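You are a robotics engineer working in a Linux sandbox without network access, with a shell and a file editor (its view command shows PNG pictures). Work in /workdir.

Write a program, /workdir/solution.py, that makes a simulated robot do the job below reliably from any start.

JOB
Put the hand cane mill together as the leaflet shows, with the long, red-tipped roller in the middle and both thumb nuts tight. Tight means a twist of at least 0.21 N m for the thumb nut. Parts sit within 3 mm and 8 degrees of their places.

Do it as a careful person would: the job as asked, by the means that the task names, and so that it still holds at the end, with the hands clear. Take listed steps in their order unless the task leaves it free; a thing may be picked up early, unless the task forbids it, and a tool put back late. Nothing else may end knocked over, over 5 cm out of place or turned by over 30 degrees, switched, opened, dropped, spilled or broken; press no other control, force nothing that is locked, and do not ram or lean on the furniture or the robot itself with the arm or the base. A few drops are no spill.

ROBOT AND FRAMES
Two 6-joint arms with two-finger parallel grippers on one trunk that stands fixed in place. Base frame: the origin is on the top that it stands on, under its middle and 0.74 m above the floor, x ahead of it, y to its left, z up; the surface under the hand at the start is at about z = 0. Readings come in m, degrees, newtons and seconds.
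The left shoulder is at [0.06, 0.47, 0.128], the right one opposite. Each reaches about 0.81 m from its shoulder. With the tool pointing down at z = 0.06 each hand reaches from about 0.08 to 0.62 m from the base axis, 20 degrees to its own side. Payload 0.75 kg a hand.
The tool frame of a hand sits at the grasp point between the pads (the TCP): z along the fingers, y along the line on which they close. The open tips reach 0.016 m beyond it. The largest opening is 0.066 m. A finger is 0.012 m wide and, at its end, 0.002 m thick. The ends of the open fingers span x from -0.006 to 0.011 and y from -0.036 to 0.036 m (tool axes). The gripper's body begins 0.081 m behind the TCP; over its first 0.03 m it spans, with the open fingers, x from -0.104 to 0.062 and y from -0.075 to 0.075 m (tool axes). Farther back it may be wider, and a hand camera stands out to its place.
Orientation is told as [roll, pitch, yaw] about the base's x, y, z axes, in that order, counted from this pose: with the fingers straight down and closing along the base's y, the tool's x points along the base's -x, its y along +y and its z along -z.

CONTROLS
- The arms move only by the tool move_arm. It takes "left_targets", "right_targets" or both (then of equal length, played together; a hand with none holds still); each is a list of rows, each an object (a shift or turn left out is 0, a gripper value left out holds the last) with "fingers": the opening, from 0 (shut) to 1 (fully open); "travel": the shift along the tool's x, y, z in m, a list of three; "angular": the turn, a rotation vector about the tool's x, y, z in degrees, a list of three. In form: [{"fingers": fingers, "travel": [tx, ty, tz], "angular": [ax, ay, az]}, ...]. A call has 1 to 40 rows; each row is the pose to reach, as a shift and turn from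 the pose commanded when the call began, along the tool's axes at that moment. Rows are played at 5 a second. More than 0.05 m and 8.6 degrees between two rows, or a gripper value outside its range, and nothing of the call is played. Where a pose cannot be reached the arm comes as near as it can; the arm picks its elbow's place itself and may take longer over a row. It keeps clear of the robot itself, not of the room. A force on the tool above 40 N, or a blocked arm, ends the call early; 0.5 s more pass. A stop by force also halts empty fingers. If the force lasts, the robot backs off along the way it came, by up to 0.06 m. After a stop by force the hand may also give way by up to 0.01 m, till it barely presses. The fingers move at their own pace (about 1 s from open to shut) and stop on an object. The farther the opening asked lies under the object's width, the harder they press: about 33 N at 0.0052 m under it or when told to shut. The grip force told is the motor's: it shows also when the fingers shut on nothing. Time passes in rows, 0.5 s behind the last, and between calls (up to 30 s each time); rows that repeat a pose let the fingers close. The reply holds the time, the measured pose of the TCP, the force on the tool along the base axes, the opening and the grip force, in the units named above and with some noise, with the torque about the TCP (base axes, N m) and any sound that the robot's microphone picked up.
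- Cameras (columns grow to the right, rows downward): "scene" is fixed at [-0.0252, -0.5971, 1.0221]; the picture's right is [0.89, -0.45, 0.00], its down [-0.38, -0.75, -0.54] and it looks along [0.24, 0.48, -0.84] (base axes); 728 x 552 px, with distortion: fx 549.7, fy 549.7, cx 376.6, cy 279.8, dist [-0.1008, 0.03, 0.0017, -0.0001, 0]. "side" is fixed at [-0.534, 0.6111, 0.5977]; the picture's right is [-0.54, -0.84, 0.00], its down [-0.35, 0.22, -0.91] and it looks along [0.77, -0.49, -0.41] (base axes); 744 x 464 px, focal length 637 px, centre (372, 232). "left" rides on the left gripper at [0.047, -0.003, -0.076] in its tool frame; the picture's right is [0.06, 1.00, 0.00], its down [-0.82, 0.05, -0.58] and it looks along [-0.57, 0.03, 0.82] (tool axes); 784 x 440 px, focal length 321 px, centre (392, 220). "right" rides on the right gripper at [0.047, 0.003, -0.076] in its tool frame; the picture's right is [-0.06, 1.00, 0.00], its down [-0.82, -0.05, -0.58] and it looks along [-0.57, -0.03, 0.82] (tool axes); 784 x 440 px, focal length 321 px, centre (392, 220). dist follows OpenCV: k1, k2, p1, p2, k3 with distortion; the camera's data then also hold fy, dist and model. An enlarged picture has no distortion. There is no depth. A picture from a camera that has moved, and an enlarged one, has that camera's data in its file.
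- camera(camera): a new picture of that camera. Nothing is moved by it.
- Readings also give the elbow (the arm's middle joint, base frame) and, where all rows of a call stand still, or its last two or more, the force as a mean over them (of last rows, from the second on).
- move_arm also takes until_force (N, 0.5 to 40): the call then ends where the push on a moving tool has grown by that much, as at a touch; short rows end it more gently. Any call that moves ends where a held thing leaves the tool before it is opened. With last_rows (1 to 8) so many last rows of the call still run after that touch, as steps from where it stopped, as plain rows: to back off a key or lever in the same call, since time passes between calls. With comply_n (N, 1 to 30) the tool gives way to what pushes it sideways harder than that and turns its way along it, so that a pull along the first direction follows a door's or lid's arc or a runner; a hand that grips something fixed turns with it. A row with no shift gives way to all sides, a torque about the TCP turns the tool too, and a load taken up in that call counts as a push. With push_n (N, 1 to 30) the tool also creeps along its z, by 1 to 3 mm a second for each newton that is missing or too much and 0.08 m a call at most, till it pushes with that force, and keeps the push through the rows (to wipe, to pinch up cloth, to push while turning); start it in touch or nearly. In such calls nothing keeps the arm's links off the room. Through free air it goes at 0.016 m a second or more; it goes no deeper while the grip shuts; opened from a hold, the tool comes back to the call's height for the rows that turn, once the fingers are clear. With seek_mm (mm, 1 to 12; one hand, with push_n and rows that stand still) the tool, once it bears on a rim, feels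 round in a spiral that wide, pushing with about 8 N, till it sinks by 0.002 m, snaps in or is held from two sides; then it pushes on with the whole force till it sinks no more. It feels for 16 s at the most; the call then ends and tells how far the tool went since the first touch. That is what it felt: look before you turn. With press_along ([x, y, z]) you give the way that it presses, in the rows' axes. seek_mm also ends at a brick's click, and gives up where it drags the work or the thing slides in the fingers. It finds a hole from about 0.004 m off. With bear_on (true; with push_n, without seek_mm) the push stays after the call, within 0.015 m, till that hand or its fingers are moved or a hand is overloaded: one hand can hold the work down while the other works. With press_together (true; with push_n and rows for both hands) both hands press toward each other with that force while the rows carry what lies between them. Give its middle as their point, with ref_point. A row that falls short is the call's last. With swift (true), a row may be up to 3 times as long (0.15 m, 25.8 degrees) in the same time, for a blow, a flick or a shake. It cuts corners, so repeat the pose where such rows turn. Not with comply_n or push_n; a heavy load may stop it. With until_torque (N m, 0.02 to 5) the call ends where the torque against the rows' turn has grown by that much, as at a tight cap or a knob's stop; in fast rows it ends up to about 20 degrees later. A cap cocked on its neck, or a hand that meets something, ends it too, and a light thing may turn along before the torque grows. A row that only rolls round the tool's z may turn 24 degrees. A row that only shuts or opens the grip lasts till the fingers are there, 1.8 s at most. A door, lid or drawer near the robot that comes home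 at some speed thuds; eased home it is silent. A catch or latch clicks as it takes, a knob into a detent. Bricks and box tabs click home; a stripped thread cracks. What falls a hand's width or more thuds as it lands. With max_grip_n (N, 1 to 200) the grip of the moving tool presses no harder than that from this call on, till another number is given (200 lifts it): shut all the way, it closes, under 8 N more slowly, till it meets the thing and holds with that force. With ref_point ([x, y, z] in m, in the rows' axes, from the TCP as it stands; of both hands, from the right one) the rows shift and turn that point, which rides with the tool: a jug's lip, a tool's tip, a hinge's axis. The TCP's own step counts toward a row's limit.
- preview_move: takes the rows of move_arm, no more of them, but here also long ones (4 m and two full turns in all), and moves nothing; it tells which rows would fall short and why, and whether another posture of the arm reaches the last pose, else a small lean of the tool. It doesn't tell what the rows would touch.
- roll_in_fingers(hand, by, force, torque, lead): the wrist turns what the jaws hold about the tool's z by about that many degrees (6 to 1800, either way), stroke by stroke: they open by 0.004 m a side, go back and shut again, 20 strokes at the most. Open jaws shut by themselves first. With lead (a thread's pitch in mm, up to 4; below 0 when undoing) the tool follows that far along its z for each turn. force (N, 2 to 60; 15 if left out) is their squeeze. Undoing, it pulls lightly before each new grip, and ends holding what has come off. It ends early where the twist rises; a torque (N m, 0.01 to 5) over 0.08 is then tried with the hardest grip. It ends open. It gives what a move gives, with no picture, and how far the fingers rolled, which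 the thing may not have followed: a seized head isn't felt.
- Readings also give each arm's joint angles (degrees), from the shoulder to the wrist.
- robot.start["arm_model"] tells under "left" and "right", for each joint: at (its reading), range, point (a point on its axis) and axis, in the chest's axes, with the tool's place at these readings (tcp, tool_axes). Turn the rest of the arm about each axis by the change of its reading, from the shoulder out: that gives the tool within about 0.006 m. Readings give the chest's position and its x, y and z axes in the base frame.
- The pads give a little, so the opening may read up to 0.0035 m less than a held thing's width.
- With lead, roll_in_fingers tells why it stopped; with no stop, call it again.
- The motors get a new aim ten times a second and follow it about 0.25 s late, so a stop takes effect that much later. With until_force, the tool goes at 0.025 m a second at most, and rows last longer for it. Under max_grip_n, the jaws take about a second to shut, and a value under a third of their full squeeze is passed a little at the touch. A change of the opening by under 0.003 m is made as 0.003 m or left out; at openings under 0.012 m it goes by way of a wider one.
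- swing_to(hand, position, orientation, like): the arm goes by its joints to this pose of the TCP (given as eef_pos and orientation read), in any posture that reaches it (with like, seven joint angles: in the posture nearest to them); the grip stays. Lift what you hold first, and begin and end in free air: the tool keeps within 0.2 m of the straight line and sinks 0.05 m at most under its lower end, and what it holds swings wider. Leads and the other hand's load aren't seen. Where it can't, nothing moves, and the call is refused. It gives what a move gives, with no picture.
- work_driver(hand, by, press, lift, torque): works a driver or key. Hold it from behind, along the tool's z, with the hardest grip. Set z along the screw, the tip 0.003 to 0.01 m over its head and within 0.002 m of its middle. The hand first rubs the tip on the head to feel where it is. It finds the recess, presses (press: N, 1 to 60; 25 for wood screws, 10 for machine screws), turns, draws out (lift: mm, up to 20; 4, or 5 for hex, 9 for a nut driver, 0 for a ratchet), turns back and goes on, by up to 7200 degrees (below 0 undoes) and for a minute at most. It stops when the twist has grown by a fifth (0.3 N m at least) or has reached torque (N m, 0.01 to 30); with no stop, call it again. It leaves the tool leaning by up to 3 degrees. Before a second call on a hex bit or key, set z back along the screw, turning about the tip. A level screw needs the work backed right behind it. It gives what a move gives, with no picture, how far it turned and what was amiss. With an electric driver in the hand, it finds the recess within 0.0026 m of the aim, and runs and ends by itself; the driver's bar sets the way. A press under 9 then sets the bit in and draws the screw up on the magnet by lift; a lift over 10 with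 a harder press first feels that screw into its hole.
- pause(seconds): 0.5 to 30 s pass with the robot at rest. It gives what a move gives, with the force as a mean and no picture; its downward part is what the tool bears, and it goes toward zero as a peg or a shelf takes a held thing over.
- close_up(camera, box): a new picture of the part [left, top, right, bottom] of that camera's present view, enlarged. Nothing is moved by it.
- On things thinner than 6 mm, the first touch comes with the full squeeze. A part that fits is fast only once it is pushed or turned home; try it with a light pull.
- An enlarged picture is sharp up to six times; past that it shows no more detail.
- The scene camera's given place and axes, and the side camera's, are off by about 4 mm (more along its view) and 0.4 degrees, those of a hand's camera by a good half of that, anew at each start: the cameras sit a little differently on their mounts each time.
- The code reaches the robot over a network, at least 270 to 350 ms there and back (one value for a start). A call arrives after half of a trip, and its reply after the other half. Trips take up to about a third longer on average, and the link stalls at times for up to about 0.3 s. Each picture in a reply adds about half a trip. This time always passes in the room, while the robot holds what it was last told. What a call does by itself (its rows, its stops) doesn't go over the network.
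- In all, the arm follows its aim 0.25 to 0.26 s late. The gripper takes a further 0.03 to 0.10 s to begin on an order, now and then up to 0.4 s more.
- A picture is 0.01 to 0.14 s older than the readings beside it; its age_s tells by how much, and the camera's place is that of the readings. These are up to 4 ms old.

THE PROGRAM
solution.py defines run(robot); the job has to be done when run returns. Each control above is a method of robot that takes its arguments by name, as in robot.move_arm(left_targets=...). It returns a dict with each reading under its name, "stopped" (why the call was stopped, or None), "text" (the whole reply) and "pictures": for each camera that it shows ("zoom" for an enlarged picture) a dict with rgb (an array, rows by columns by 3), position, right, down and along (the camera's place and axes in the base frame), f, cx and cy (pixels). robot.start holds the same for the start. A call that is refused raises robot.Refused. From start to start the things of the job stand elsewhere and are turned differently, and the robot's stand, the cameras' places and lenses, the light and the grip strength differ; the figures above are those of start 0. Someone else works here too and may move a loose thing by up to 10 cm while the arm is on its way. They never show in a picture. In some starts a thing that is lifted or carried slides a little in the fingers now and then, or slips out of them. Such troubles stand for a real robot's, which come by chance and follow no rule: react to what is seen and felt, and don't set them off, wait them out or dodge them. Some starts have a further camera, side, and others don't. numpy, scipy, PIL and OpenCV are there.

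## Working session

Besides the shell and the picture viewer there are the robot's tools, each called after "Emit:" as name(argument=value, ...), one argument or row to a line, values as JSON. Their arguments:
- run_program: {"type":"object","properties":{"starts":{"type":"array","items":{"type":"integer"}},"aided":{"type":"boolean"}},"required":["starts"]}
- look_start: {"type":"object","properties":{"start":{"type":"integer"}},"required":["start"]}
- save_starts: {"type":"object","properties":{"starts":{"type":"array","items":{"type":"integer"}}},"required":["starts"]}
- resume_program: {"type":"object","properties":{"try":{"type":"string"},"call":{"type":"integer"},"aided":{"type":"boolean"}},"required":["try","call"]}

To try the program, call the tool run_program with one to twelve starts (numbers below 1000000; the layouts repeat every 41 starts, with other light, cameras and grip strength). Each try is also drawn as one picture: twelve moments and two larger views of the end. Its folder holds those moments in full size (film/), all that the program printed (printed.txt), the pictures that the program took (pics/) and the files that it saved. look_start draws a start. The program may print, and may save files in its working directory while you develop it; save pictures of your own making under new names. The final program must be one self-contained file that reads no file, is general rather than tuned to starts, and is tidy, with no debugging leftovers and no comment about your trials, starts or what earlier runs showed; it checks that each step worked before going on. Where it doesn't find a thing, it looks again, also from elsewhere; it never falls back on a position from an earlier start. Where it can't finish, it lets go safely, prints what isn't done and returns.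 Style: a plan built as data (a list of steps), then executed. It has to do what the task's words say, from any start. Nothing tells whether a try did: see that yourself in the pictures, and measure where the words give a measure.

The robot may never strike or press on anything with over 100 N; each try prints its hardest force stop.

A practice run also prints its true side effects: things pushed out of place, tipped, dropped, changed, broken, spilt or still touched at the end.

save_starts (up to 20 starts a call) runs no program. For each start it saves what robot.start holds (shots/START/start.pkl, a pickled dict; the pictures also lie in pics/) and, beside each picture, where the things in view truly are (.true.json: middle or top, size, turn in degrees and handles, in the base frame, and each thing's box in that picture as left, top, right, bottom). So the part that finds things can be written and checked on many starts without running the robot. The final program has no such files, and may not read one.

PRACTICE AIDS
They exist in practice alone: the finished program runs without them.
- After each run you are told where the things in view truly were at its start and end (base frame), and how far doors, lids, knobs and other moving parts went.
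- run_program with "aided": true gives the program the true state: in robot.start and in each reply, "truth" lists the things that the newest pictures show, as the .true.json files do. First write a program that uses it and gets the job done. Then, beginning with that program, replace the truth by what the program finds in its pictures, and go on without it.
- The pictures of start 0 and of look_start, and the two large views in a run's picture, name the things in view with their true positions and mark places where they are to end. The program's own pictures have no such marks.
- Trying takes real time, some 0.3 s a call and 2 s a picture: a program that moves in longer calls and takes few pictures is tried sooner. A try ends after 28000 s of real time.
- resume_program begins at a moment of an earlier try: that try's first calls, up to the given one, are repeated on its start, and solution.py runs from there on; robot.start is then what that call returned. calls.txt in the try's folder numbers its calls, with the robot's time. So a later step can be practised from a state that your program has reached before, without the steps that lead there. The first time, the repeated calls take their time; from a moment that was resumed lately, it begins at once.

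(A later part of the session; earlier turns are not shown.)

```bash
cd /workdir; wc -l src/*.py; ls runs | tail -20
```

```text
    96 src/1_frames.py
   355 src/2_shapes.py
   281 src/3_vision.py
   241 src/4_arms.py
   156 src/5_world.py
   107 src/6_search.py
   252 src/7_planning.py
   220 src/8_workplace.py
   487 src/9_job.py
  2195 total
049_start55
049_start58
049_start59
049_start60
049_start61
049_start64
050_start52
051_start30
051_start31
051_start32
051_start33
051_start34
051_start35
051_start36
051_start37
051_start38
051_start39
052_start35
054_start35
054_start37
```

```bash
cd /workdir; cat src/2_shapes.py
```

```text
# ---------------------------------------------------------------- shapes

EDGE_STEP = 0.75


def circle(radius, count, at=(0, 0), phase=0):
    angle = np.radians(phase + np.arange(count) * 360 / count)
    return np.c_[np.cos(angle), np.sin(angle)] * np.reshape(radius, (-1, 1)) + at


def rectangle(x0, x1, y0, y1):
    return np.array([[x0, y0], [x1, y0], [x1, y1], [x0, y1]], float)


class Shape:
    """The edges that a thing shows in pictures, and the convex solids that it fills."""

    def __init__(self):
        self.marks = np.zeros((0, 7))   # point, direction and weight of each bit of edge
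        self.grain = np.zeros((0, 7))   # the same of a texture, whose edges have no exact place
        self.walls = []                 # upright cylinders, whose outline depends on the view
        self.solids = []

    def line(self, a, b, weight=1):
        self.marks = np.r_[self.marks, self.stroke(a, b, weight)]
        return self

    @staticmethod
    def stroke(a, b, weight):
        along = np.subtract(b, a)
        length = np.linalg.norm(along)
        count = max(1, round(length / EDGE_STEP))
        points = a + np.outer((np.arange(count) + 0.5) / count, along)
        return np.c_[points, np.tile([*along / length, weight], (count, 1))]

    def loop(self, corners, z, weight=1):
        for a, b in zip(corners, np.roll(corners, -1, 0)):
            self.line([*a, z], [*b, z], weight)
        return self

    def ring(self, radius, z, at=(0, 0), weight=1):
        return self.loop(circle(radius, round(2 * np.pi * radius / EDGE_STEP), at), z, weight)

    def hull(self, points):
        self.solids.append(ConvexHull(points))
        return self

    def prism(self, corners, z0, z1):
        return self.hull([[*corner, z] for corner in corners for z in (z0, z1)])

    def drum(self, radius, z0, z1, at=(0, 0), weight=1):
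        if weight:
            self.walls.append((np.array(at), radius, z0, z1, weight))
        return self.prism(circle(radius, 16, at), z0, z1)

    def edges(self, eye):
        marks = [self.marks]
        for at, radius, z0, z1, weight in self.walls:
            x, y = eye[:2] - at
            if math.hypot(x, y) > 1.15 * radius:
                for side in (1, -1):
                    angle = math.atan2(y, x) + side * math.acos(radius / math.hypot(x, y))
                    foot = at + radius * np.array([math.cos(angle), math.sin(angle)])
                    marks.append(self.stroke([*foot, z0], [*foot, z1], weight))
        return np.concatenate(marks)

    def planes(self):
        return [np.unique(solid.equations.round(6), axis=0) for solid in self.solids]

    def corners(self):
        return np.concatenate([solid.points for solid in self.solids])

    def core(self):
        """Points well inside, and the volume that each stands for."""
        return (np.concatenate([0.6 * solid.points + 0.4 * solid.points.mean(0) for solid in self.solids]),
                [solid.volume / solid.npoints for solid in self.solids for _ in solid.points])

    def middle(self):
        return (self.corners.min(0) + self.corners.max(0)) / 2

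    def radius(self):
        return distance(self.corners, self.middle).max()

    @functools.cache
    def skin(self, spacing):
        """Points all over the surface."""
        points = []
        for solid in self.solids:
            for a, b, c in solid.points[solid.simplices]:
                count = int(2 * max(distance(a, b), distance(a, c)) / spacing) + 2
                u, v = np.mgrid[0:1:count * 1j, 0:1:count * 1j].reshape(2, -1, 1)
                points.append((a + u * (b - a) + v * (c - a))[(u + v)[:, 0] < 1.001])
        points = np.concatenate(points)
        chosen = np.unique(np.round(points / spacing), axis=0, return_index=True)[1]
        return np.r_[self.corners, points[chosen]]


def pierce(planes, origins, directions):
    """Where rays enter and leave a convex solid; they miss it if they leave first."""
    outside = planes[:, :3] @ np.reshape(origins, (-1, 3)).T + planes[:, 3:] + 0.05
    rate = planes[:, :3] @ np.reshape(directions, (-1, 3)).T + 1e-9
    crossing = -outside / rate
    return np.where(rate < 0, crossing, -np.inf).max(0), np.where(rate > 0, crossing, np.inf).min(0)


PITCH, STUD_Y, STUD_TOP = 49.5, 105, 139.3
BEARING_TOP, ROLLER_SEAT, TUBE_SEAT, PLATE_SEAT, PLATE_TOP = 36, 21, 30, 109, 121
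BUSH_SEAT, GEAR_SEAT, CRANK_SEAT = 109, 127, 149
SHORT_ROLLER, LONG_ROLLER = 128.5, 149.5


def add_flange(shape, top, at=(0, 0)):
    shape.ring(15, top - 0.3, at).ring(8.55, top, at).ring(7.45, top - 1.6, at, 0.5)
    return shape.ring(15, top - 6, at, 0.5).drum(15, top - 6, top - 1.4, at)


def base_shape():
    shape = Shape()
    for y in (-PITCH, 0, PITCH):
        add_flange(shape, BEARING_TOP, (0, y)).ring(21, 30, (0, y), 0.7).drum(21, 16, 30, (0, y), 0.5)
    for side in (-1, 1):
        stud = (0, side * STUD_Y)
        shape.ring(15, 29.8, stud, 0.7).drum(15, 16, 29.8, stud, 0.5).ring(3.15, STUD_TOP, stud)
        shape.drum(4, 30, 119, stud).drum(4, 119, STUD_TOP - 1, stud, 0).ring(4.65, 10.6, (0, side * 147.2))
        tab = [[x, side * y, 7.7] for x, y in ((-11.7, 137), (-11.7, 156.8), (11.7, 156.8), (11.7, 137))]
        for a, b in zip(tab, tab[1:]):
            shape.line(a, b, 0.3)
        shape.prism(rectangle(-11.7, 11.7, side * 134, side * 156.8), 0, 7.7)
        shape.prism(rectangle(-54.5, 54.5, side * 129.5, side * 134.5), 0, 26.4)
        shape.prism(rectangle(side * 49.5, side * 54.5, -134.5, 134.5), 0, 26.4)
    tray = rectangle(-54.5, 54.5, -134.5, 134.5)
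    shape.loop(tray, 26.4, 0.3).loop(tray, 1, 0.2).loop(rectangle(-49.5, 49.5, -129.5, 129.5), 26.4, 0.2)
    return shape.prism(tray, 0, 16).prism(rectangle(-74, -48, -16, 16), 8, 27)


def roller_shape(length):
    shape = Shape().drum(7, 0, 15).ring(7, 1, weight=0.5)
    shape.drum(23.9, 16.3, 83.5).ring(23.5, 16.3).ring(23.5, 84.1)
    shape.drum(7, 84, 104.5).ring(7, 85.8, weight=0.5).ring(7, 105.3, weight=0.5)
    shape.grain = np.concatenate([shape.stroke([*at, 20], [*at, 80], 2) for at in circle(23.9, 16)])
    hexagon = circle(6.5, 6, phase=30)
    shape.loop(circle(4.83, 6, phase=30), length, 2).loop(hexagon, length - 2, 2)
    for corner in hexagon:
        shape.line([*corner, 106], [*corner, length - 2])
    if length == LONG_ROLLER:
        shape.ring(3.36, length + 0.2, weight=3)
    return shape.prism(hexagon, 104, length - 2)


def tube_shape():
    shape = Shape().drum(10, 1.2, 77.8)
    for z, inward in ((0, 1), (79, -1)):
        shape.ring(10, z).ring(5.7, z).ring(4.45, z + inward, weight=0.5)
    return shape


def plate_shape():
    shape, outline = Shape(), rectangle(-125, 125, -25, 25)
    for z in (0, 12):
        shape.loop(outline, z, 0.6)
        for x, radius in ((-STUD_Y, 4.8), (-PITCH, 10.85), (0, 10.85), (PITCH, 10.85), (STUD_Y, 4.8)):
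            shape.ring(radius, z, (x, 0), 1.5)
    return shape.prism(outline, 0, 12)


def nut_shape():
    shape, outline = Shape(), circle(15.05 - 0.9 * np.cos(np.arange(64) * np.pi / 4), 64)
    shape.loop(outline, 16.6).loop(outline, 4.8).ring(4.75, 17, weight=0.4).ring(8.8, 0, weight=0.7)
    return shape.drum(9, 0, 4.8, weight=0).drum(14.1, 4.8, 17, weight=0).prism(circle(15.9, 8, phase=22.5), 7, 15)


def bush_shape():
    shape = add_flange(Shape(), 18).drum(10, 1.4, 12)
    return shape.ring(10, 0.7, weight=0.7).ring(8.5, 0, weight=0.7).ring(10, 12, weight=0.5)


def gear_shape():
    teeth = np.stack([circle(radius, 24, phase=phase) for radius, phase in
                      ((23, -5.2), (25.35, -1.9), (25.35, 1.9), (23, 5.2))], 1).reshape(-1, 2)
    shape, bore = Shape(), circle(6.8, 6, phase=30)
    shape.loop(teeth, 12, 0.5).loop(teeth, 0, 0.3).loop(bore, 22, 3).loop(bore, 0, 3)
    shape.ring(13.45, 22).ring(13.45, 12, weight=0.5).drum(13.45, 12, 22)
    return shape.drum(23.5, 0, 12, weight=0)


def crank_shape():
    shape, knob = Shape(), (105, 0)
    shape.ring(15, 18).ring(15, 0, weight=0.5).drum(15, 0, 18).loop(circle(6.8, 6, phase=30), 18)
    shape.ring(12.85, 15.5, knob).ring(12.85, 0.5, knob, 0.5).drum(12.85, 0.5, 15.5, knob)
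    shape.drum(11.4, 26, 61, knob).drum(9, 15.5, 73, knob, 0)
    for y in (-8.5, 8.5):
        shape.line([15, y, 14.3], [92, y, 14.3]).line([15, y, 4.5], [92, y, 4.5], 0.5)
    return shape.prism(rectangle(10, 95, -8.5, 8.5), 4.5, 14.3)


def block_shape():
    outline = rectangle(-165, 165, -35, 35)
    shape = Shape().loop(outline, 21.7).loop(outline, 0, 0.3).prism(outline, 0, 21.7)
    for x in (-130, -50, 30):
        shape.ring(7.7, 21.7, (x, 0), 3)
    return shape.drum(4, 21, 40, (90, 0), 0).drum(4, 21, 40, (140, 0), 0)


def leaflet_shape():
    """A board that leans back on a prop, with a grid of drawings on it."""
    def on_board(points):
        return apply(shift(0, -96, 1) @ spin(X, 59.1), np.insert(points, Z, 0, -1))

    board = on_board(rectangle(-210, 210, 2, 306))
    shape = Shape().hull(np.r_[board, [[x, 96, 0] for x in (-210, 210)]])
    rules = ([[(-202, y), (202, y)] for y in (10.4, 98.6, 186, 273.8)]
             + [[(x, 98.6 if abs(x) == 101 else 10.4), (x, 273.8)] for x in (-202, -101, 0, 101, 202)])
    for a, b in [*zip(board, np.roll(board, 1, 0)), *on_board(np.array(rules))]:
        shape.line(a, b)
    return shape


FINGERTIP = 6.5     # half its width


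def finger_shape():
    """In the tool's axes, with its pad at y = 0."""
    outline = ((FINGERTIP, 0, 16), (FINGERTIP, 2.5, 16), (29, 0, -45), (29, 24, -48), (24, 0, -81), (24, 29, -70))
    return Shape().hull([[side * x, y, z] for side in (1, -1) for x, y, z in outline])


def palm_shape():
    shape = Shape().prism(rectangle(-28, 28, -76, 76), -104, -78)
    shape.prism(rectangle(33, 63, -12, 12), -100, -68)
    return shape.prism(rectangle(-105, -25, -24, 24), -160, -96).drum(38, -230, -104, weight=0)


def stand_shape():
    """The robot's trunk and the feet of its arms, in the base frame."""
    shape = Shape().hull([[*corner, z] for z, x in ((0, 0), (130, 0), (700, -150))
                          for corner in circle(50, 12, (x, 0))])
    for y in (-470, 470):
        shape.drum(112, 0, 14, (60, y), 0).drum(78, 0, 170, (60, y), 0)
        shape.prism(rectangle(-160, 0, y - 75, y + 75), 0, 65)
    return shape


FINGER, PALM, STAND = finger_shape(), palm_shape(), stand_shape()
LIMB = Shape().prism(rectangle(-35, 330, -55, 55), -40, 40)
FINISHED_MILL = Shape().prism(rectangle(-32, 32, -132, 132), 0, 155).drum(12, 0, 175, weight=0)
WALL = Shape().prism(rectangle(0, 120, -1300, 1300), 0, 1500)


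def finger_poses(gap):
    return [turn @ shift(y=gap / 2) for turn in (IDENTITY, spin(Z, 180))]


@functools.cache
def hand_skin(gap, spacing):
    fingers = [apply(pose, FINGER.skin(spacing * 0.7)) for pose in finger_poses(gap)]
    return np.concatenate(fingers + [PALM.skin(spacing * 1.5)])


# ---------------------------------------------------------------- kinds of things

@dataclass(frozen=True, eq=False)
class Grip:
    pose: np.ndarray        # of the tool, in the part's frame
    width: float
    cost: float = 0
    aside: float = 0        # the hand stands so far off the part's middle, and draws it over as it shuts
    max_lean: float = 180   # a part that leans more would swing round in the fingers


def grips(point, width, depth, angles, turns=(0,), cost=0, aside=0, max_lean=180):
    """Pinches of a point, `depth` short of the fingertips, from several angles off the z axis."""
    def pose(turn, angle):
        sine, cosine = abs(math.sin(math.radians(angle))), math.cos(math.radians(angle))
        corner = max(0, FINGERTIP * sine + depth * (cosine - 1)) * (abs(angle) < 55)
        return shift(*point) @ shift(z=corner) @ spin(Z, turn) @ spin(Y, angle) @ DOWNWARD @ shift(0, aside, depth - 16)

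    return [Grip(pose(turn, angle), width, cost, aside, max_lean)
            for turn in turns for angle in sorted({*angles, *(-a for a in angles)})]


@dataclass(frozen=True, eq=False)
class Kind:
    name: str
    shape: Shape
    rests: tuple = (IDENTITY,)  # the ways in which it can lie on the table, upright first
    grips: tuple = ()
    turns: int = 1              # it fits in so many evenly spaced turns about its z axis
    period: float = 360         # the range of turns in which it has to be looked for
    easy_tilt: float = 20       # a tilt of the tool that is as bad as one more handing on
    seen: float = 0.42          # support from which a match is believed
    hue: float = None           # in degrees, if it has a strong colour
    lengthwise: int = 0         # shifted up to so far along its x axis, it still looks much the same
    play: float = np.inf        # how far it may slide or swing in the fingers and still be carried

    @property
    def variants(self):
        """The changes of pose to try in a close look, since they change little of what is seen."""
        if 0 < self.period <= 60:
            return spin(Z, np.arange(0, self.period, 12))
        return shift(np.arange(-self.lengthwise, self.lengthwise + 1, 12))


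def resting(shape, *angles):
    """Poses of a shape on the table, leaning by these angles, its middle over the origin."""
    poses = []
    for angle in angles:
        pose = spin(Y, angle) @ shift(*-shape.middle)
        poses.append(shift(z=-apply(pose, shape.corners)[:, Z].min()) @ pose)
    return tuple(poses)


FROM_ABOVE, FROM_ASIDE, FROM_BELOW = (0, 7, 14, 21, 29, 37, 45, 51), (45, 60, 75, 90, 105, 120, 135), (158, 173)
RED, AMBER, GREEN = 4, 36, 131


def roller_kind(name, length):
    holds = (grips((0, 0, 98), 14, 8, FROM_ABOVE, max_lean=30)
             + grips((0, 0, 53), 48, 12, (39, 51, *FROM_ASIDE), cost=0.3)
             + grips((0, 0, 33), 48, 12, (75, 105), cost=3) + grips((0, 0, 71), 48, 12, (45, 75, 105), cost=3))
    return part_kind(name, roller_shape(length), (90,), holds, turns=24, period=60, easy_tilt=30, seen=0.3)


def part_kind(name, shape, leans, holds, **details):
    return Kind(name, shape, (IDENTITY, *resting(shape, *leans)), holds, **details)


BASE = Kind('base', base_shape(), period=180, hue=GREEN)
BLOCK = Kind('draining block', block_shape(), seen=0.5, hue=AMBER)
LEAFLET = Kind('leaflet', leaflet_shape(), (spin(Z, -90),), period=100, seen=0.34)
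SHORT, LONG = roller_kind('short roller', SHORT_ROLLER), roller_kind('long roller', LONG_ROLLER)
TUBE = part_kind('spacer tube', tube_shape(), (90,),
                 grips((0, 0, 64), 20, 8, FROM_ABOVE) + grips((0, 0, 42), 20, 6, FROM_ASIDE, cost=0.3),
                 turns=24, period=0, easy_tilt=30, seen=0.38)
PLATE = part_kind('bridge plate', plate_shape(), (),
                  [grip for aside in (0, 5, -5)
                   for grip in grips((0, 0, 7.5), 50, 5, FROM_ABOVE, cost=abs(aside) / 5, aside=aside)],
                  turns=2, period=180, easy_tilt=25, hue=GREEN, lengthwise=96, play=11)
NUT = part_kind('thumb nut', nut_shape(), (90, 180),
                grips((0, 0, 11.5), 30, 5.5, FROM_ABOVE + FROM_ASIDE) + grips((0, 0, 9), 30, 3.5, FROM_BELOW),
                turns=8, period=45, seen=0.35)
BUSH = part_kind('bronze bush', bush_shape(), (69, 180),
                 grips((0, 0, 15), 30, 3.5, FROM_ABOVE + FROM_ASIDE) + grips((0, 0, 4), 20, 3, (135, *FROM_BELOW)),
                 turns=24, period=0, hue=AMBER)
GEAR = part_kind('gear', gear_shape(), (90, 180),
                 grips((0, 0, 18), 27, 3.5, FROM_ABOVE, (0, 15, 30, 45))
                 + grips((0, 0, 6), 50, 1, FROM_ASIDE + FROM_BELOW, (0, 30), cost=0.3), turns=6, period=60)
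CRANK = part_kind('crank', crank_shape(), (),
                  grips((38, 0, 9), 17, 5.5, FROM_ABOVE, (0, 180))
                  + grips((55, 0, 9), 17, 5.5, FROM_ABOVE, (0, 180), 0.4)
                  + grips((0, 0, 11), 30, 6, (0, 14, 29), (-35, 0, 35, 145, 180, 215), 1.5), easy_tilt=30, hue=RED)
```

```bash
cd /workdir; cat src/5_world.py src/6_search.py src/8_workplace.py
```

```text
# ---------------------------------------------------------------- what is known

ON_TABLE = spread((3, 3, 0.1), (0.1, 0.1, 3))
IN_HAND = spread((2.5, 1, 3), (1.2, 3, 3))     # in the tool's axes
CREDIT = 0.25   # the share of the usual support that a match may lack when it is right where it is expected


class Thing:
    def __init__(self, kind, pose):
        self.kind, self.pose = kind, pose
        self.in_hand = None     # its pose in the tool's frame, while it is held
        self.clarity = 0        # the support with which it was found, or the best since it was taken up
        self.fitted = False
        self.misses = 0         # pictures in a row that should have shown it and did not

    @property
    def middle(self):
        return apply(self.pose, self.kind.shape.middle)[0]

    @property
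    def upright(self):
        return lean(self.pose) < 10

    def correct(self, change):
        self.pose = nudge(self.pose, change)


class World:
    """A Kalman filter over the errors of arms and cameras and the poses of things."""

    def __init__(self, cameras):
        self.covariance, self.slots, self.things = np.zeros((0, 0)), {}, []
        for camera in cameras:
            camera.errors = np.zeros(len(camera.doubt))
            self.doubt(camera, camera.doubt)

    def scratch(self):
        """A copy in which guesses can be tried out."""
        other = World([])
        other.covariance, other.slots, other.things = self.covariance.copy(), dict(self.slots), self.things
        return other

    def doubt(self, member, deviations):
        """Sets aside how sure the filter was of a camera or thing."""
        if member not in self.slots:
            self.slots[member] = slice(len(self.covariance), len(self.covariance) + len(deviations))
            self.covariance = block_diag(self.covariance, np.eye(len(deviations)))
        slot = self.slots[member]
        self.covariance[slot], self.covariance[:, slot] = 0, 0
        self.covariance[slot, slot] = np.diag(deviations ** 2)

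    def add(self, thing, deviations=ON_TABLE):
        self.things.append(thing)
        self.doubt(thing, deviations)
        return thing

    def of_kind(self, kind):
        return [thing for thing in self.things if thing.kind is kind]

    def solids(self, but=None):
        """The (shape, pose) of all that is not in a hand."""
        return [(STAND, IDENTITY)] + [(thing.kind.shape, thing.pose) for thing in self.things
                                      if thing is not but and thing.in_hand is None]

    def occupied(self, guess):
        """Whether known things take up the room that a guess needs."""
        points, volumes = guess.kind.shape.core
        taken = np.any([(apply(inverse(pose) @ guess.pose, points) @ planes[:, :3].T + planes[:, 3] < 0).all(1)
                        for shape, pose in self.solids() for planes in shape.planes], axis=0)
        return np.average(taken, weights=volumes) > 0.15

    def blockers(self, picture, but=None):
        back = inverse(picture.view)
        return [(shape, back @ pose) for shape, pose in self.solids(but)] + picture.blockers

    def expect(self, picture, thing):
        """A thing's pose in the camera's frame, its rates of change and its covariance."""
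        view = picture.view
        axes, carry = np.kron(np.eye(2), view[:3, :3].T), np.eye(6)
        carry[:3, 3:] = np.cross(thing.pose[:3, 3] - view[:3, 3], np.eye(3))
        rates = np.zeros((6, len(self.covariance)))
        rates[:, self.slots[picture.camera]] = -axes @ carry @ picture.view_rates
        rates[:, self.slots[thing]] = axes
        noise = carry @ np.diag(spread(0.15, 0.04) ** 2) @ carry.T + np.diag(spread(0.1, 0.15) ** 2)
        return inverse(view) @ thing.pose, rates, rates @ self.covariance @ rates.T + axes @ noise @ axes.T

    def observe(self, picture, thing, thorough=False, alone=False, trusting=False):
        """Matches a thing, if `thorough` in all its variants, and learns from a sound match.

        With `alone` it learns about that thing only; if `trusting`, it gives CREDIT.
        """
        pose, rates, covariance = self.expect(picture, thing)
        blockers = self.blockers(picture, thing)
        variants = thing.kind.variants if thorough else [IDENTITY]
        matches = [match(picture, thing.kind, pose @ variant, covariance, blockers) for variant in variants]
        found, variant = max(zip(matches, variants), key=lambda pair: pair[0].merit)
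        found.support += CREDIT * thing.kind.seen * (trusting and found.surprise < 1.8)
        if found.sound:
            thing.pose, thing.misses = thing.pose @ variant, 0
            gain = self.covariance @ rates.T @ inverse(covariance)
            if alone:
                gain *= np.isin(np.arange(len(gain)), np.r_[self.slots[thing]])[:, None]
            after = inverse(inverse(covariance) + found.information)
            self.covariance -= gain @ (covariance - after) @ gain.T
            change = gain @ twist_from(pose @ variant, found.pose)
            for member in [thing] if alone else self.slots:
                member.correct(change[self.slots[member]])
        return found

    def prominence(self, picture, thing):
        """Pixels of edge that a thing should show."""
        pose = inverse(picture.view) @ thing.pose
        if not picture.shows(apply(pose, thing.kind.shape.corners)).any():
            return 0
        return Outline(picture, thing.kind.shape, pose, self.blockers(picture, thing), 40).length

    def learn(self, picture, but=None):
        """Takes the things in a picture as landmarks, and notes those that are not there."""
        slot = self.slots[picture.camera]
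        self.covariance[slot, slot] += np.diag((0.005 * picture.camera.doubt) ** 2)
        sizes = {thing: self.prominence(picture, thing) for thing in self.things
                 if thing.in_hand is None and thing is not but and thing.kind not in (LEAFLET, BLOCK)}
        for thing in sorted(sizes, key=lambda thing: (thing.kind is not BASE, -sizes[thing]))[:6]:
            if sizes[thing] > 80:
                found = self.observe(picture, thing)
                thing.misses += found.length > 150 and found.support < 0.5 * thing.kind.seen

    def measure_load(self, picture):
        """Measures how a held part sits in the fingers, which it may have slid in."""
        arm = picture.camera
        part, tool = arm.load, inverse(arm.mount)
        shape, axes = part.kind.shape, np.kron(np.eye(2), tool[:3, :3])
        blockers = [blocker for blocker in self.blockers(picture) if blocker is not picture.blockers[LOAD]]

        def fit(pose):
            return match(picture, part.kind, pose, axes @ np.diag(IN_HAND ** 2) @ axes.T, blockers)

        found = fit(tool @ part.in_hand)
        slid = not found.sound or found.surprise > 1.5
        in_view, in_the_open = (Outline(picture, shape, tool @ part.in_hand, solids, 40).length
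                                for solids in (blockers, picture.blockers[:LOAD]))
        if (slid or found.support < 0.88 * part.clarity) and in_view >= 0.5 * in_the_open:
            far = min(48, shape.radius)
            x, z, angle = np.mgrid[-far:far:2, -12:far / 2:2, -45:46:2.5].reshape(3, -1)
            poses = tool @ shift(x, 0, z + 11) @ spin(Y, angle) @ shift(z=-11) @ part.in_hand
            others = map(fit, leaders(shape, poses, rough_fits(picture, shape, poses, 1.5)[0], 5, 6))
            bar = found.support + (0.04 if slid and found.sound else 0.08)
            found = max((other for other in others if other.sound and other.length > 200 and other.support > bar),
                        key=lambda other: other.support, default=found)
        clarity = max(found.support, part.clarity)
        found.support += CREDIT * part.kind.seen * (found.surprise < 1)
        if found.sound:
            picture.blockers[LOAD], part.clarity = (shape, found.pose), clarity
            self.learn(picture)
            part.in_hand = arm.mount @ found.pose
        return found.sound
# ---------------------------------------------------------------- searching the table

TABLE = (-40, 740, -820, 840)   # the part of it that the arms can get at
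HOPELESS = 0.12                 # mean rough fit under which a pose is given up


class Raster:
    """Many poses that a thing may have, each a turn at a spot, and how well pictures bear them out."""

    def __init__(self, kind, turns, spots, slack):
        self.kind, self.turns, self.spots, self.slack = kind, turns, spots, slack
        self.total = np.zeros(np.broadcast_shapes(turns.shape[:2], (1, len(spots))), np.float32)
        self.views = np.zeros_like(self.total)

    @classmethod
    def covering(cls, kind, rest, spots):
        """All the ways in which a thing may lie on one of its sides at these spots."""
        span = 360 if 1 < lean(rest) < 179 else kind.period
        count = int(math.radians(span) * sweep(kind, rest) / (2 * leeway(kind))) + 1
        return cls(kind, spin(Z, span * (np.arange(count)[:, None] / count - 0.5)) @ rest, spots, leeway(kind))

    def finer(self):
        """A raster round the best poses of this one."""
        best = self.best(400)
        step = 0.55 * self.slack
        grid = np.mgrid[-1:2, -1:2, 0:1].reshape(3, -1).T * step
        spots = (best[:, None, :3, 3] + grid).reshape(-1, 3)
        turns = np.repeat(shift(*-best[:, :3, 3].T) @ best, len(grid), 0)
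        angles = np.arange(-1, 2)[:, None] * math.degrees(1.2 * step / sweep(self.kind, turns[0]))
        return Raster(self.kind, spin(Z, angles) @ turns, spots, self.slack / 2.5)

    def poses(self, turn, spot):
        poses = np.broadcast_to(self.turns, self.total.shape + (4, 4))[turn, spot]
        poses[:, :3, 3] += self.spots[spot]
        return poses

    def score(self, picture, blockers):
        """Adds a picture's evidence, passing over the poses that earlier ones have ruled out."""
        back = inverse(picture.view)
        points = apply(back, self.spots + apply(self.turns[0, 0], self.kind.shape.middle) * (0, 0, 1))
        alive = self.total >= HOPELESS * (self.views - 0.8)
        seen = alive.any(0) & picture.shows(points, 12) & (points[:, Z] < self.kind.shape.radius * picture.focal / 10)
        seen[seen] = ~hidden(points[seen], blockers)
        steepness = np.abs(points @ back[:3, Z]) / np.linalg.norm(points, axis=1)
        for rows in batches(np.argwhere(seen & alive), 30000):
            turn, spot = rows.T
            scores, shares = rough_fits(picture, self.kind.shape, back @ self.poses(turn, spot), self.slack)
            self.total[turn, spot] += steepness[spot] * np.maximum(scores, 0)
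            self.views[turn, spot] += steepness[spot] * shares

    def best(self, count):
        scores = self.total / (self.views + 1)
        poses = self.poses(scores.argmax(0), np.arange(len(self.spots)))
        return leaders(self.kind.shape, poses, scores.max(0), min(25, self.kind.shape.radius / 3), count)


def leeway(kind):
    return np.clip(kind.shape.radius / 16, 2.5, 6)


def likely_spots(kind, region, relief, pictures, highest):
    """A grid over the level ground of a region, thinned to where these pictures show the kind's colour."""
    step = 1.5 * leeway(kind)
    spots = np.mgrid[region[0]:region[1]:step, region[2]:region[3]:step].reshape(2, -1).T
    spots = np.c_[spots, relief.floor(spots)]
    spots = spots[(spots[:, Z] <= highest) & (Relief([(STAND, IDENTITY)]).room(spots) > 10)]
    if kind.hue is None:
        return spots
    votes = np.zeros(len(spots))
    ring = np.insert(circle(np.clip(kind.shape.radius / 6, 11, 30), 6), Z, 15, 1)
    for picture in pictures:
        back, tint = inverse(picture.view), picture.tinted(kind.hue)
        for rows in batches(np.flatnonzero(picture.shows(apply(back, spots))), 20000):
            votes[rows] += sample(tint, picture.pixels(apply(back, spots[rows, None] + ring))).max(1) - 0.25
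    return spots[votes >= 0]


def sweep(kind, rest):
    """How far a thing reaches out from the spot on which it rests."""
    return np.linalg.norm((kind.shape.corners @ rest[:3, :3].T + rest[:3, 3])[:, :2], axis=1).max()


def candidates(world, pictures, rasters, count, close=False):
    """Things that the pictures may show, the likeliest first."""
    rasters = [raster for raster in rasters if len(raster.spots)]
    for finer in (False, True):
        rasters = [raster.finer() if finer else raster for raster in rasters]
        for picture in pictures:
            blockers = world.blockers(picture)
            for raster in rasters:
                raster.score(picture, blockers)
    trial, supports, chosen = world.scratch(), {}, {}
    for raster in rasters:
        guesses = (Thing(raster.kind, pose) for pose in raster.best(40))
        for guess in itertools.islice(itertools.filterfalse(world.occupied, guesses), count):
            trial.doubt(guess, spread((raster.slack + 1, raster.slack + 1, 0.3), (0.2, 0.2, 4)))
            supports[guess] = []
            chosen[guess] = sorted(pictures, key=lambda picture: -world.prominence(picture, guess))[:4]
    for picture in pictures:
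        for guess, found in supports.items():
            if picture in chosen[guess]:
                result = trial.observe(picture, guess, close, alone=True)
                if result.length > 50:
                    found.append(result.support)
    for guess, found in supports.items():
        guess.clarity = sum(found) / (len(found) + 0.15) - 0.03 * (not guess.upright)
    return sorted(supports, key=lambda guess: guess.kind.seen - guess.clarity)
# ---------------------------------------------------------------- moving about and looking round

PARKED = np.array([-35, -38, 112, 0, 106, 0.])
MILL_AREA = (120, 560, -450, 450)
SCAN_POINTS = [(x, side * y, 0) for side in (1, -1) for x, y in ((150, 700), (470, 680), (480, 350), (160, 200))]
FURNISHINGS, LOOK_ALIKES = (LEAFLET, BLOCK), (SHORT, LONG)
EASY_TO_SEE, HARD_TO_SEE = (PLATE, CRANK, BUSH, GEAR, TUBE), (NUT, SHORT, LONG)
CALIBRATION_VIEWS = ((0, 20), (80, 15), (150, 25), (60, 40), (-70, 20), (-20, 35))    # wrist roll, slant


class Workplace:
    """The arms, the cameras, and the things of the inventory as far as they have been found."""

    def __init__(self, robot, inventory):
        self.arms = [Arm(robot, name) for name in ('left', 'right')]
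        self.cameras = [Camera(robot, name) for name in ('scene', 'side') if name in robot.start['pictures']]
        self.world = World(self.arms + self.cameras)
        self.inventory, self.base, self.pictures = inventory, None, []
        self.leads = []     # things that may be there, each with the radius in which to look

    def missing(self):
        return self.inventory - Counter(thing.kind for thing in self.world.things)

    def relief(self, *more):
        solids = self.world.solids() + list(more)
        for leaflet in self.world.of_kind(LEAFLET):
            behind = apply(leaflet.pose, (0, 96, 0))[0, X]
            solids.append((WALL, shift(10 * round(behind / 10))))
        return Relief(solids, max((kind.shape.corners[:, Z].max() + 20 for kind in self.missing()), default=0))

    def go(self, arm, joints):
        """Takes an arm to a posture through free air, with the other one out of the way."""
        for other in self.arms:
            if other is not arm:
                self.park(other)
        self.follow_route(arm, joints)

    def follow_route(self, arm, joints):
        relief = self.relief()
        depth = -relief.clearances(apply(arm.pose, arm.skin), TIGHT)[0]
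        clear = shift(z=min(depth + 8, 100)) @ arm.pose
        if depth > 0 and arm.reaches(clear):
            arm.glide(clear, 4, learn=False)
        if arm.astray:
            arm.regain_aim()
        for via in route(arm, joints, relief):
            arm.travel(via)

    def park(self, arm):
        if np.abs(arm.joints - PARKED).max() > 6:
            self.follow_route(arm, PARKED)

    def clear_hands(self):
        for arm in self.arms:
            self.park(arm)

    def face(self, point, ranges, arms=None, **wishes):
        """Brings a free hand's camera to bear on a point, and gives that arm."""
        relief = self.relief()
        views = [(*viewpoint(arm, point, relief, ranges, **wishes), arm) for arm in arms or self.arms if not arm.load]
        _, joints, arm = min(views, key=lambda view: view[0])
        if joints is None:
            raise Trouble(f'no view of {np.round(point)}')
        self.go(arm, joints)
        if arm.gap < FULL_GAP - 2:
            arm.set_gap(FULL_GAP)
        return arm

    def look(self, camera, but=None):
        """A new picture, with the landmarks in it learnt from."""
        picture = camera.picture(self.arms)
        self.world.learn(picture, but)
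        return picture

    def close_up(self, whole, point, radius):
        """A new picture, by the camera of a whole one, of what lies round a point; None if out of view."""
        point = apply(inverse(whole.view), point)[0]
        if not whole.shows(point, -40):
            return None
        half = whole.size / 2 * np.clip(2 * radius * whole.focal / point[Z] / whole.size[X], 1 / 6, 1)
        middle = np.clip(whole.pixels(point), half, whole.size - half)
        return whole.camera.picture(self.arms, [*(middle - half), *(middle + half)])

    def fixed_views(self, points, radius):
        """Close-ups of these points by the fixed cameras, with the arms out of the way."""
        self.clear_hands()
        wholes = [camera.picture(self.arms) for camera in self.cameras]
        return list(filter(None, (self.close_up(whole, point, radius) for whole in wholes for point in points)))

    def hand_views(self, points, radius=None):
        """Pictures of these points from above, or close-ups of what lies within a radius of them."""
        for point in points:
            with contextlib.suppress(Trouble):
                whole = self.look(self.face(point, (330, 380, 450, 540) if radius else (380, 330, 450, 540), anew=True))
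                yield radius and self.close_up(whole, point, radius) or whole

    # ------------------------------------------------------------ finding things

    def find_mill(self):
        """Finds the base, by which everything else is measured, and calibrates the arms on it."""
        self.clear_hands()
        fixed = [camera.picture(self.arms) for camera in self.cameras]
        for picture in itertools.chain(fixed, self.hand_views([(300, y, 0) for y in (0, 200, -200)])):
            spots = likely_spots(BASE, MILL_AREA, self.relief(), [picture], 0)
            for guess in candidates(self.world, [picture], [Raster.covering(BASE, IDENTITY, spots)], 5):
                self.base = self.world.add(guess, spread((15, 15, 0.05), (0.01, 0.01, 3)))
                zoomed = self.close_up(picture, guess.middle, 260)
                if zoomed and self.world.observe(zoomed, guess).sound and self.calibrate():
                    return
                self.world = World(self.arms + self.cameras)
        raise Trouble('cannot find the base of the mill')

    def calibrate(self):
        """Shows the base to each camera, to those on the hands from several postures; tells if they saw it."""
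        for picture in self.fixed_views([self.base.middle], 260):
            self.world.learn(picture)
        self.pictures = []
        for arm in self.arms:
            seen = 0
            for roll, slant in CALIBRATION_VIEWS:
                self.face(apply(self.base.pose, (0, 0, 30))[0], (300, 360, 430), [arm], slant=slant, roll=roll)
                self.pictures.append(arm.picture(self.arms))
                seen += self.world.observe(self.pictures[-1], self.base).sound
            if seen < 0.6 * len(CALIBRATION_VIEWS):
                return False
        return True

    def scan(self):
        """Pictures of the whole table."""
        pictures = list(self.hand_views(SCAN_POINTS + RANDOM.uniform(-30, 30, (len(SCAN_POINTS), 3)) * (1, 1, 0)))
        return pictures + self.fixed_views([(x, y, 0) for x in (170, 480) for y in (-520, 0, 520)], 400)

    def survey(self):
        """Finds the rest of the inventory; furnishings that two scans do not show are taken to be absent."""
        pictures, self.pictures = self.pictures, []
        for _ in range(2):
            if any(kind in FURNISHINGS for kind in self.missing()) or not pictures:
                pictures += self.scan()
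                self.search_table(pictures, FURNISHINGS, usual_only=True)
        self.inventory -= Counter(kind for kind in self.missing() if kind in FURNISHINGS)
        for kinds in (EASY_TO_SEE, HARD_TO_SEE):
            self.search_table(pictures, kinds, usual_only=True)
        self.follow_leads()
        self.search_table(pictures, self.missing())
        self.follow_leads()
        if self.missing():
            self.search_table(self.scan(), self.missing())
            self.follow_leads()

    def unfitted(self, *kinds):
        """The parts found that are still to be fitted: those of these kinds, or all."""
        return [thing for thing in self.world.things
                if thing.kind.grips and not thing.fitted and (thing.kind in kinds or not kinds)]

    def loose(self, kind):
        """The parts of a kind that are still to be fitted, after looking for those that have gone astray."""
        for part in self.unfitted():
            if part.misses > 1:
                self.forget(part)
        self.follow_leads()
        if not self.unfitted(kind):
            self.search_table(self.scan(), self.missing())
            self.follow_leads()
        if not self.unfitted(kind):
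            raise Trouble(f'cannot find a {kind.name}')
        return self.unfitted(kind)

    def guesses(self, pictures, kinds, region, usual_only=False):
        """What the pictures may show of these kinds, skipping what the things found meanwhile rule out."""
        relief, rasters = self.relief(), []
        for kind in kinds:
            highest = 0 if usual_only and kind is not TUBE else 130
            spots = likely_spots(kind, region, relief, pictures, highest)
            rests = kind.rests[:1] if usual_only and kind not in LOOK_ALIKES else kind.rests
            rasters += [Raster.covering(kind, rest, spots) for rest in rests]
        close = region is not TABLE
        found = candidates(self.world, pictures, rasters, 3 if close else 5, close)
        return itertools.filterfalse(self.world.occupied, found)

    def search_table(self, pictures, kinds, usual_only=False):
        """Takes up what the pictures show beyond doubt, and notes the rest as leads."""
        for guess in self.guesses(pictures, [kind for kind in kinds if self.missing()[kind]], TABLE, usual_only):
            margin = guess.clarity - guess.kind.seen
            if not self.missing()[guess.kind]:
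                continue
            if guess.kind in FURNISHINGS:
                if margin > 0:
                    self.world.add(guess)
            elif margin > 0.08 and guess.upright and guess.kind not in LOOK_ALIKES:
                self.world.add(guess)
            elif margin > -0.45 * guess.kind.seen:
                self.leads.append((guess, 60))

    def forget(self, thing):
        """Takes a thing that is not where it was for missing."""
        self.world.things.remove(thing)
        self.leads.append((thing, 150))

    def follow_leads(self):
        """Looks closely, from several sides, at each place where a missing thing may be."""
        searched = []
        while self.leads:
            lead, radius = self.leads.pop(0)
            kinds = LOOK_ALIKES if lead.kind in LOOK_ALIKES else (lead.kind,)
            x, y, _ = lead.middle
            if any(self.missing()[kind] for kind in kinds) and (radius > 60 or not self.world.occupied(lead)) \
                    and not any(kinds == other and distance((x, y), spot) < 35 for other, spot in searched):
                searched.append((kinds, (x, y)))
                size = radius + lead.kind.shape.radius
                pictures = list(self.hand_views([(x, y, 20)] * 2, size)) + self.fixed_views([(x, y, 20)], size)
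                for guess in self.guesses(pictures, kinds, (x - radius, x + radius, y - radius, y + radius)):
                    if guess.clarity > guess.kind.seen:
                        self.world.add(guess)
                self.drop_surplus(kinds)

    def drop_surplus(self, kinds):
        """Where more of a kind have been found than there are, gives up those least clearly seen."""
        for kind in kinds:
            while len(self.world.of_kind(kind)) > self.inventory[kind]:
                self.world.things.remove(min(self.unfitted(kind), key=lambda part: part.clarity))
```

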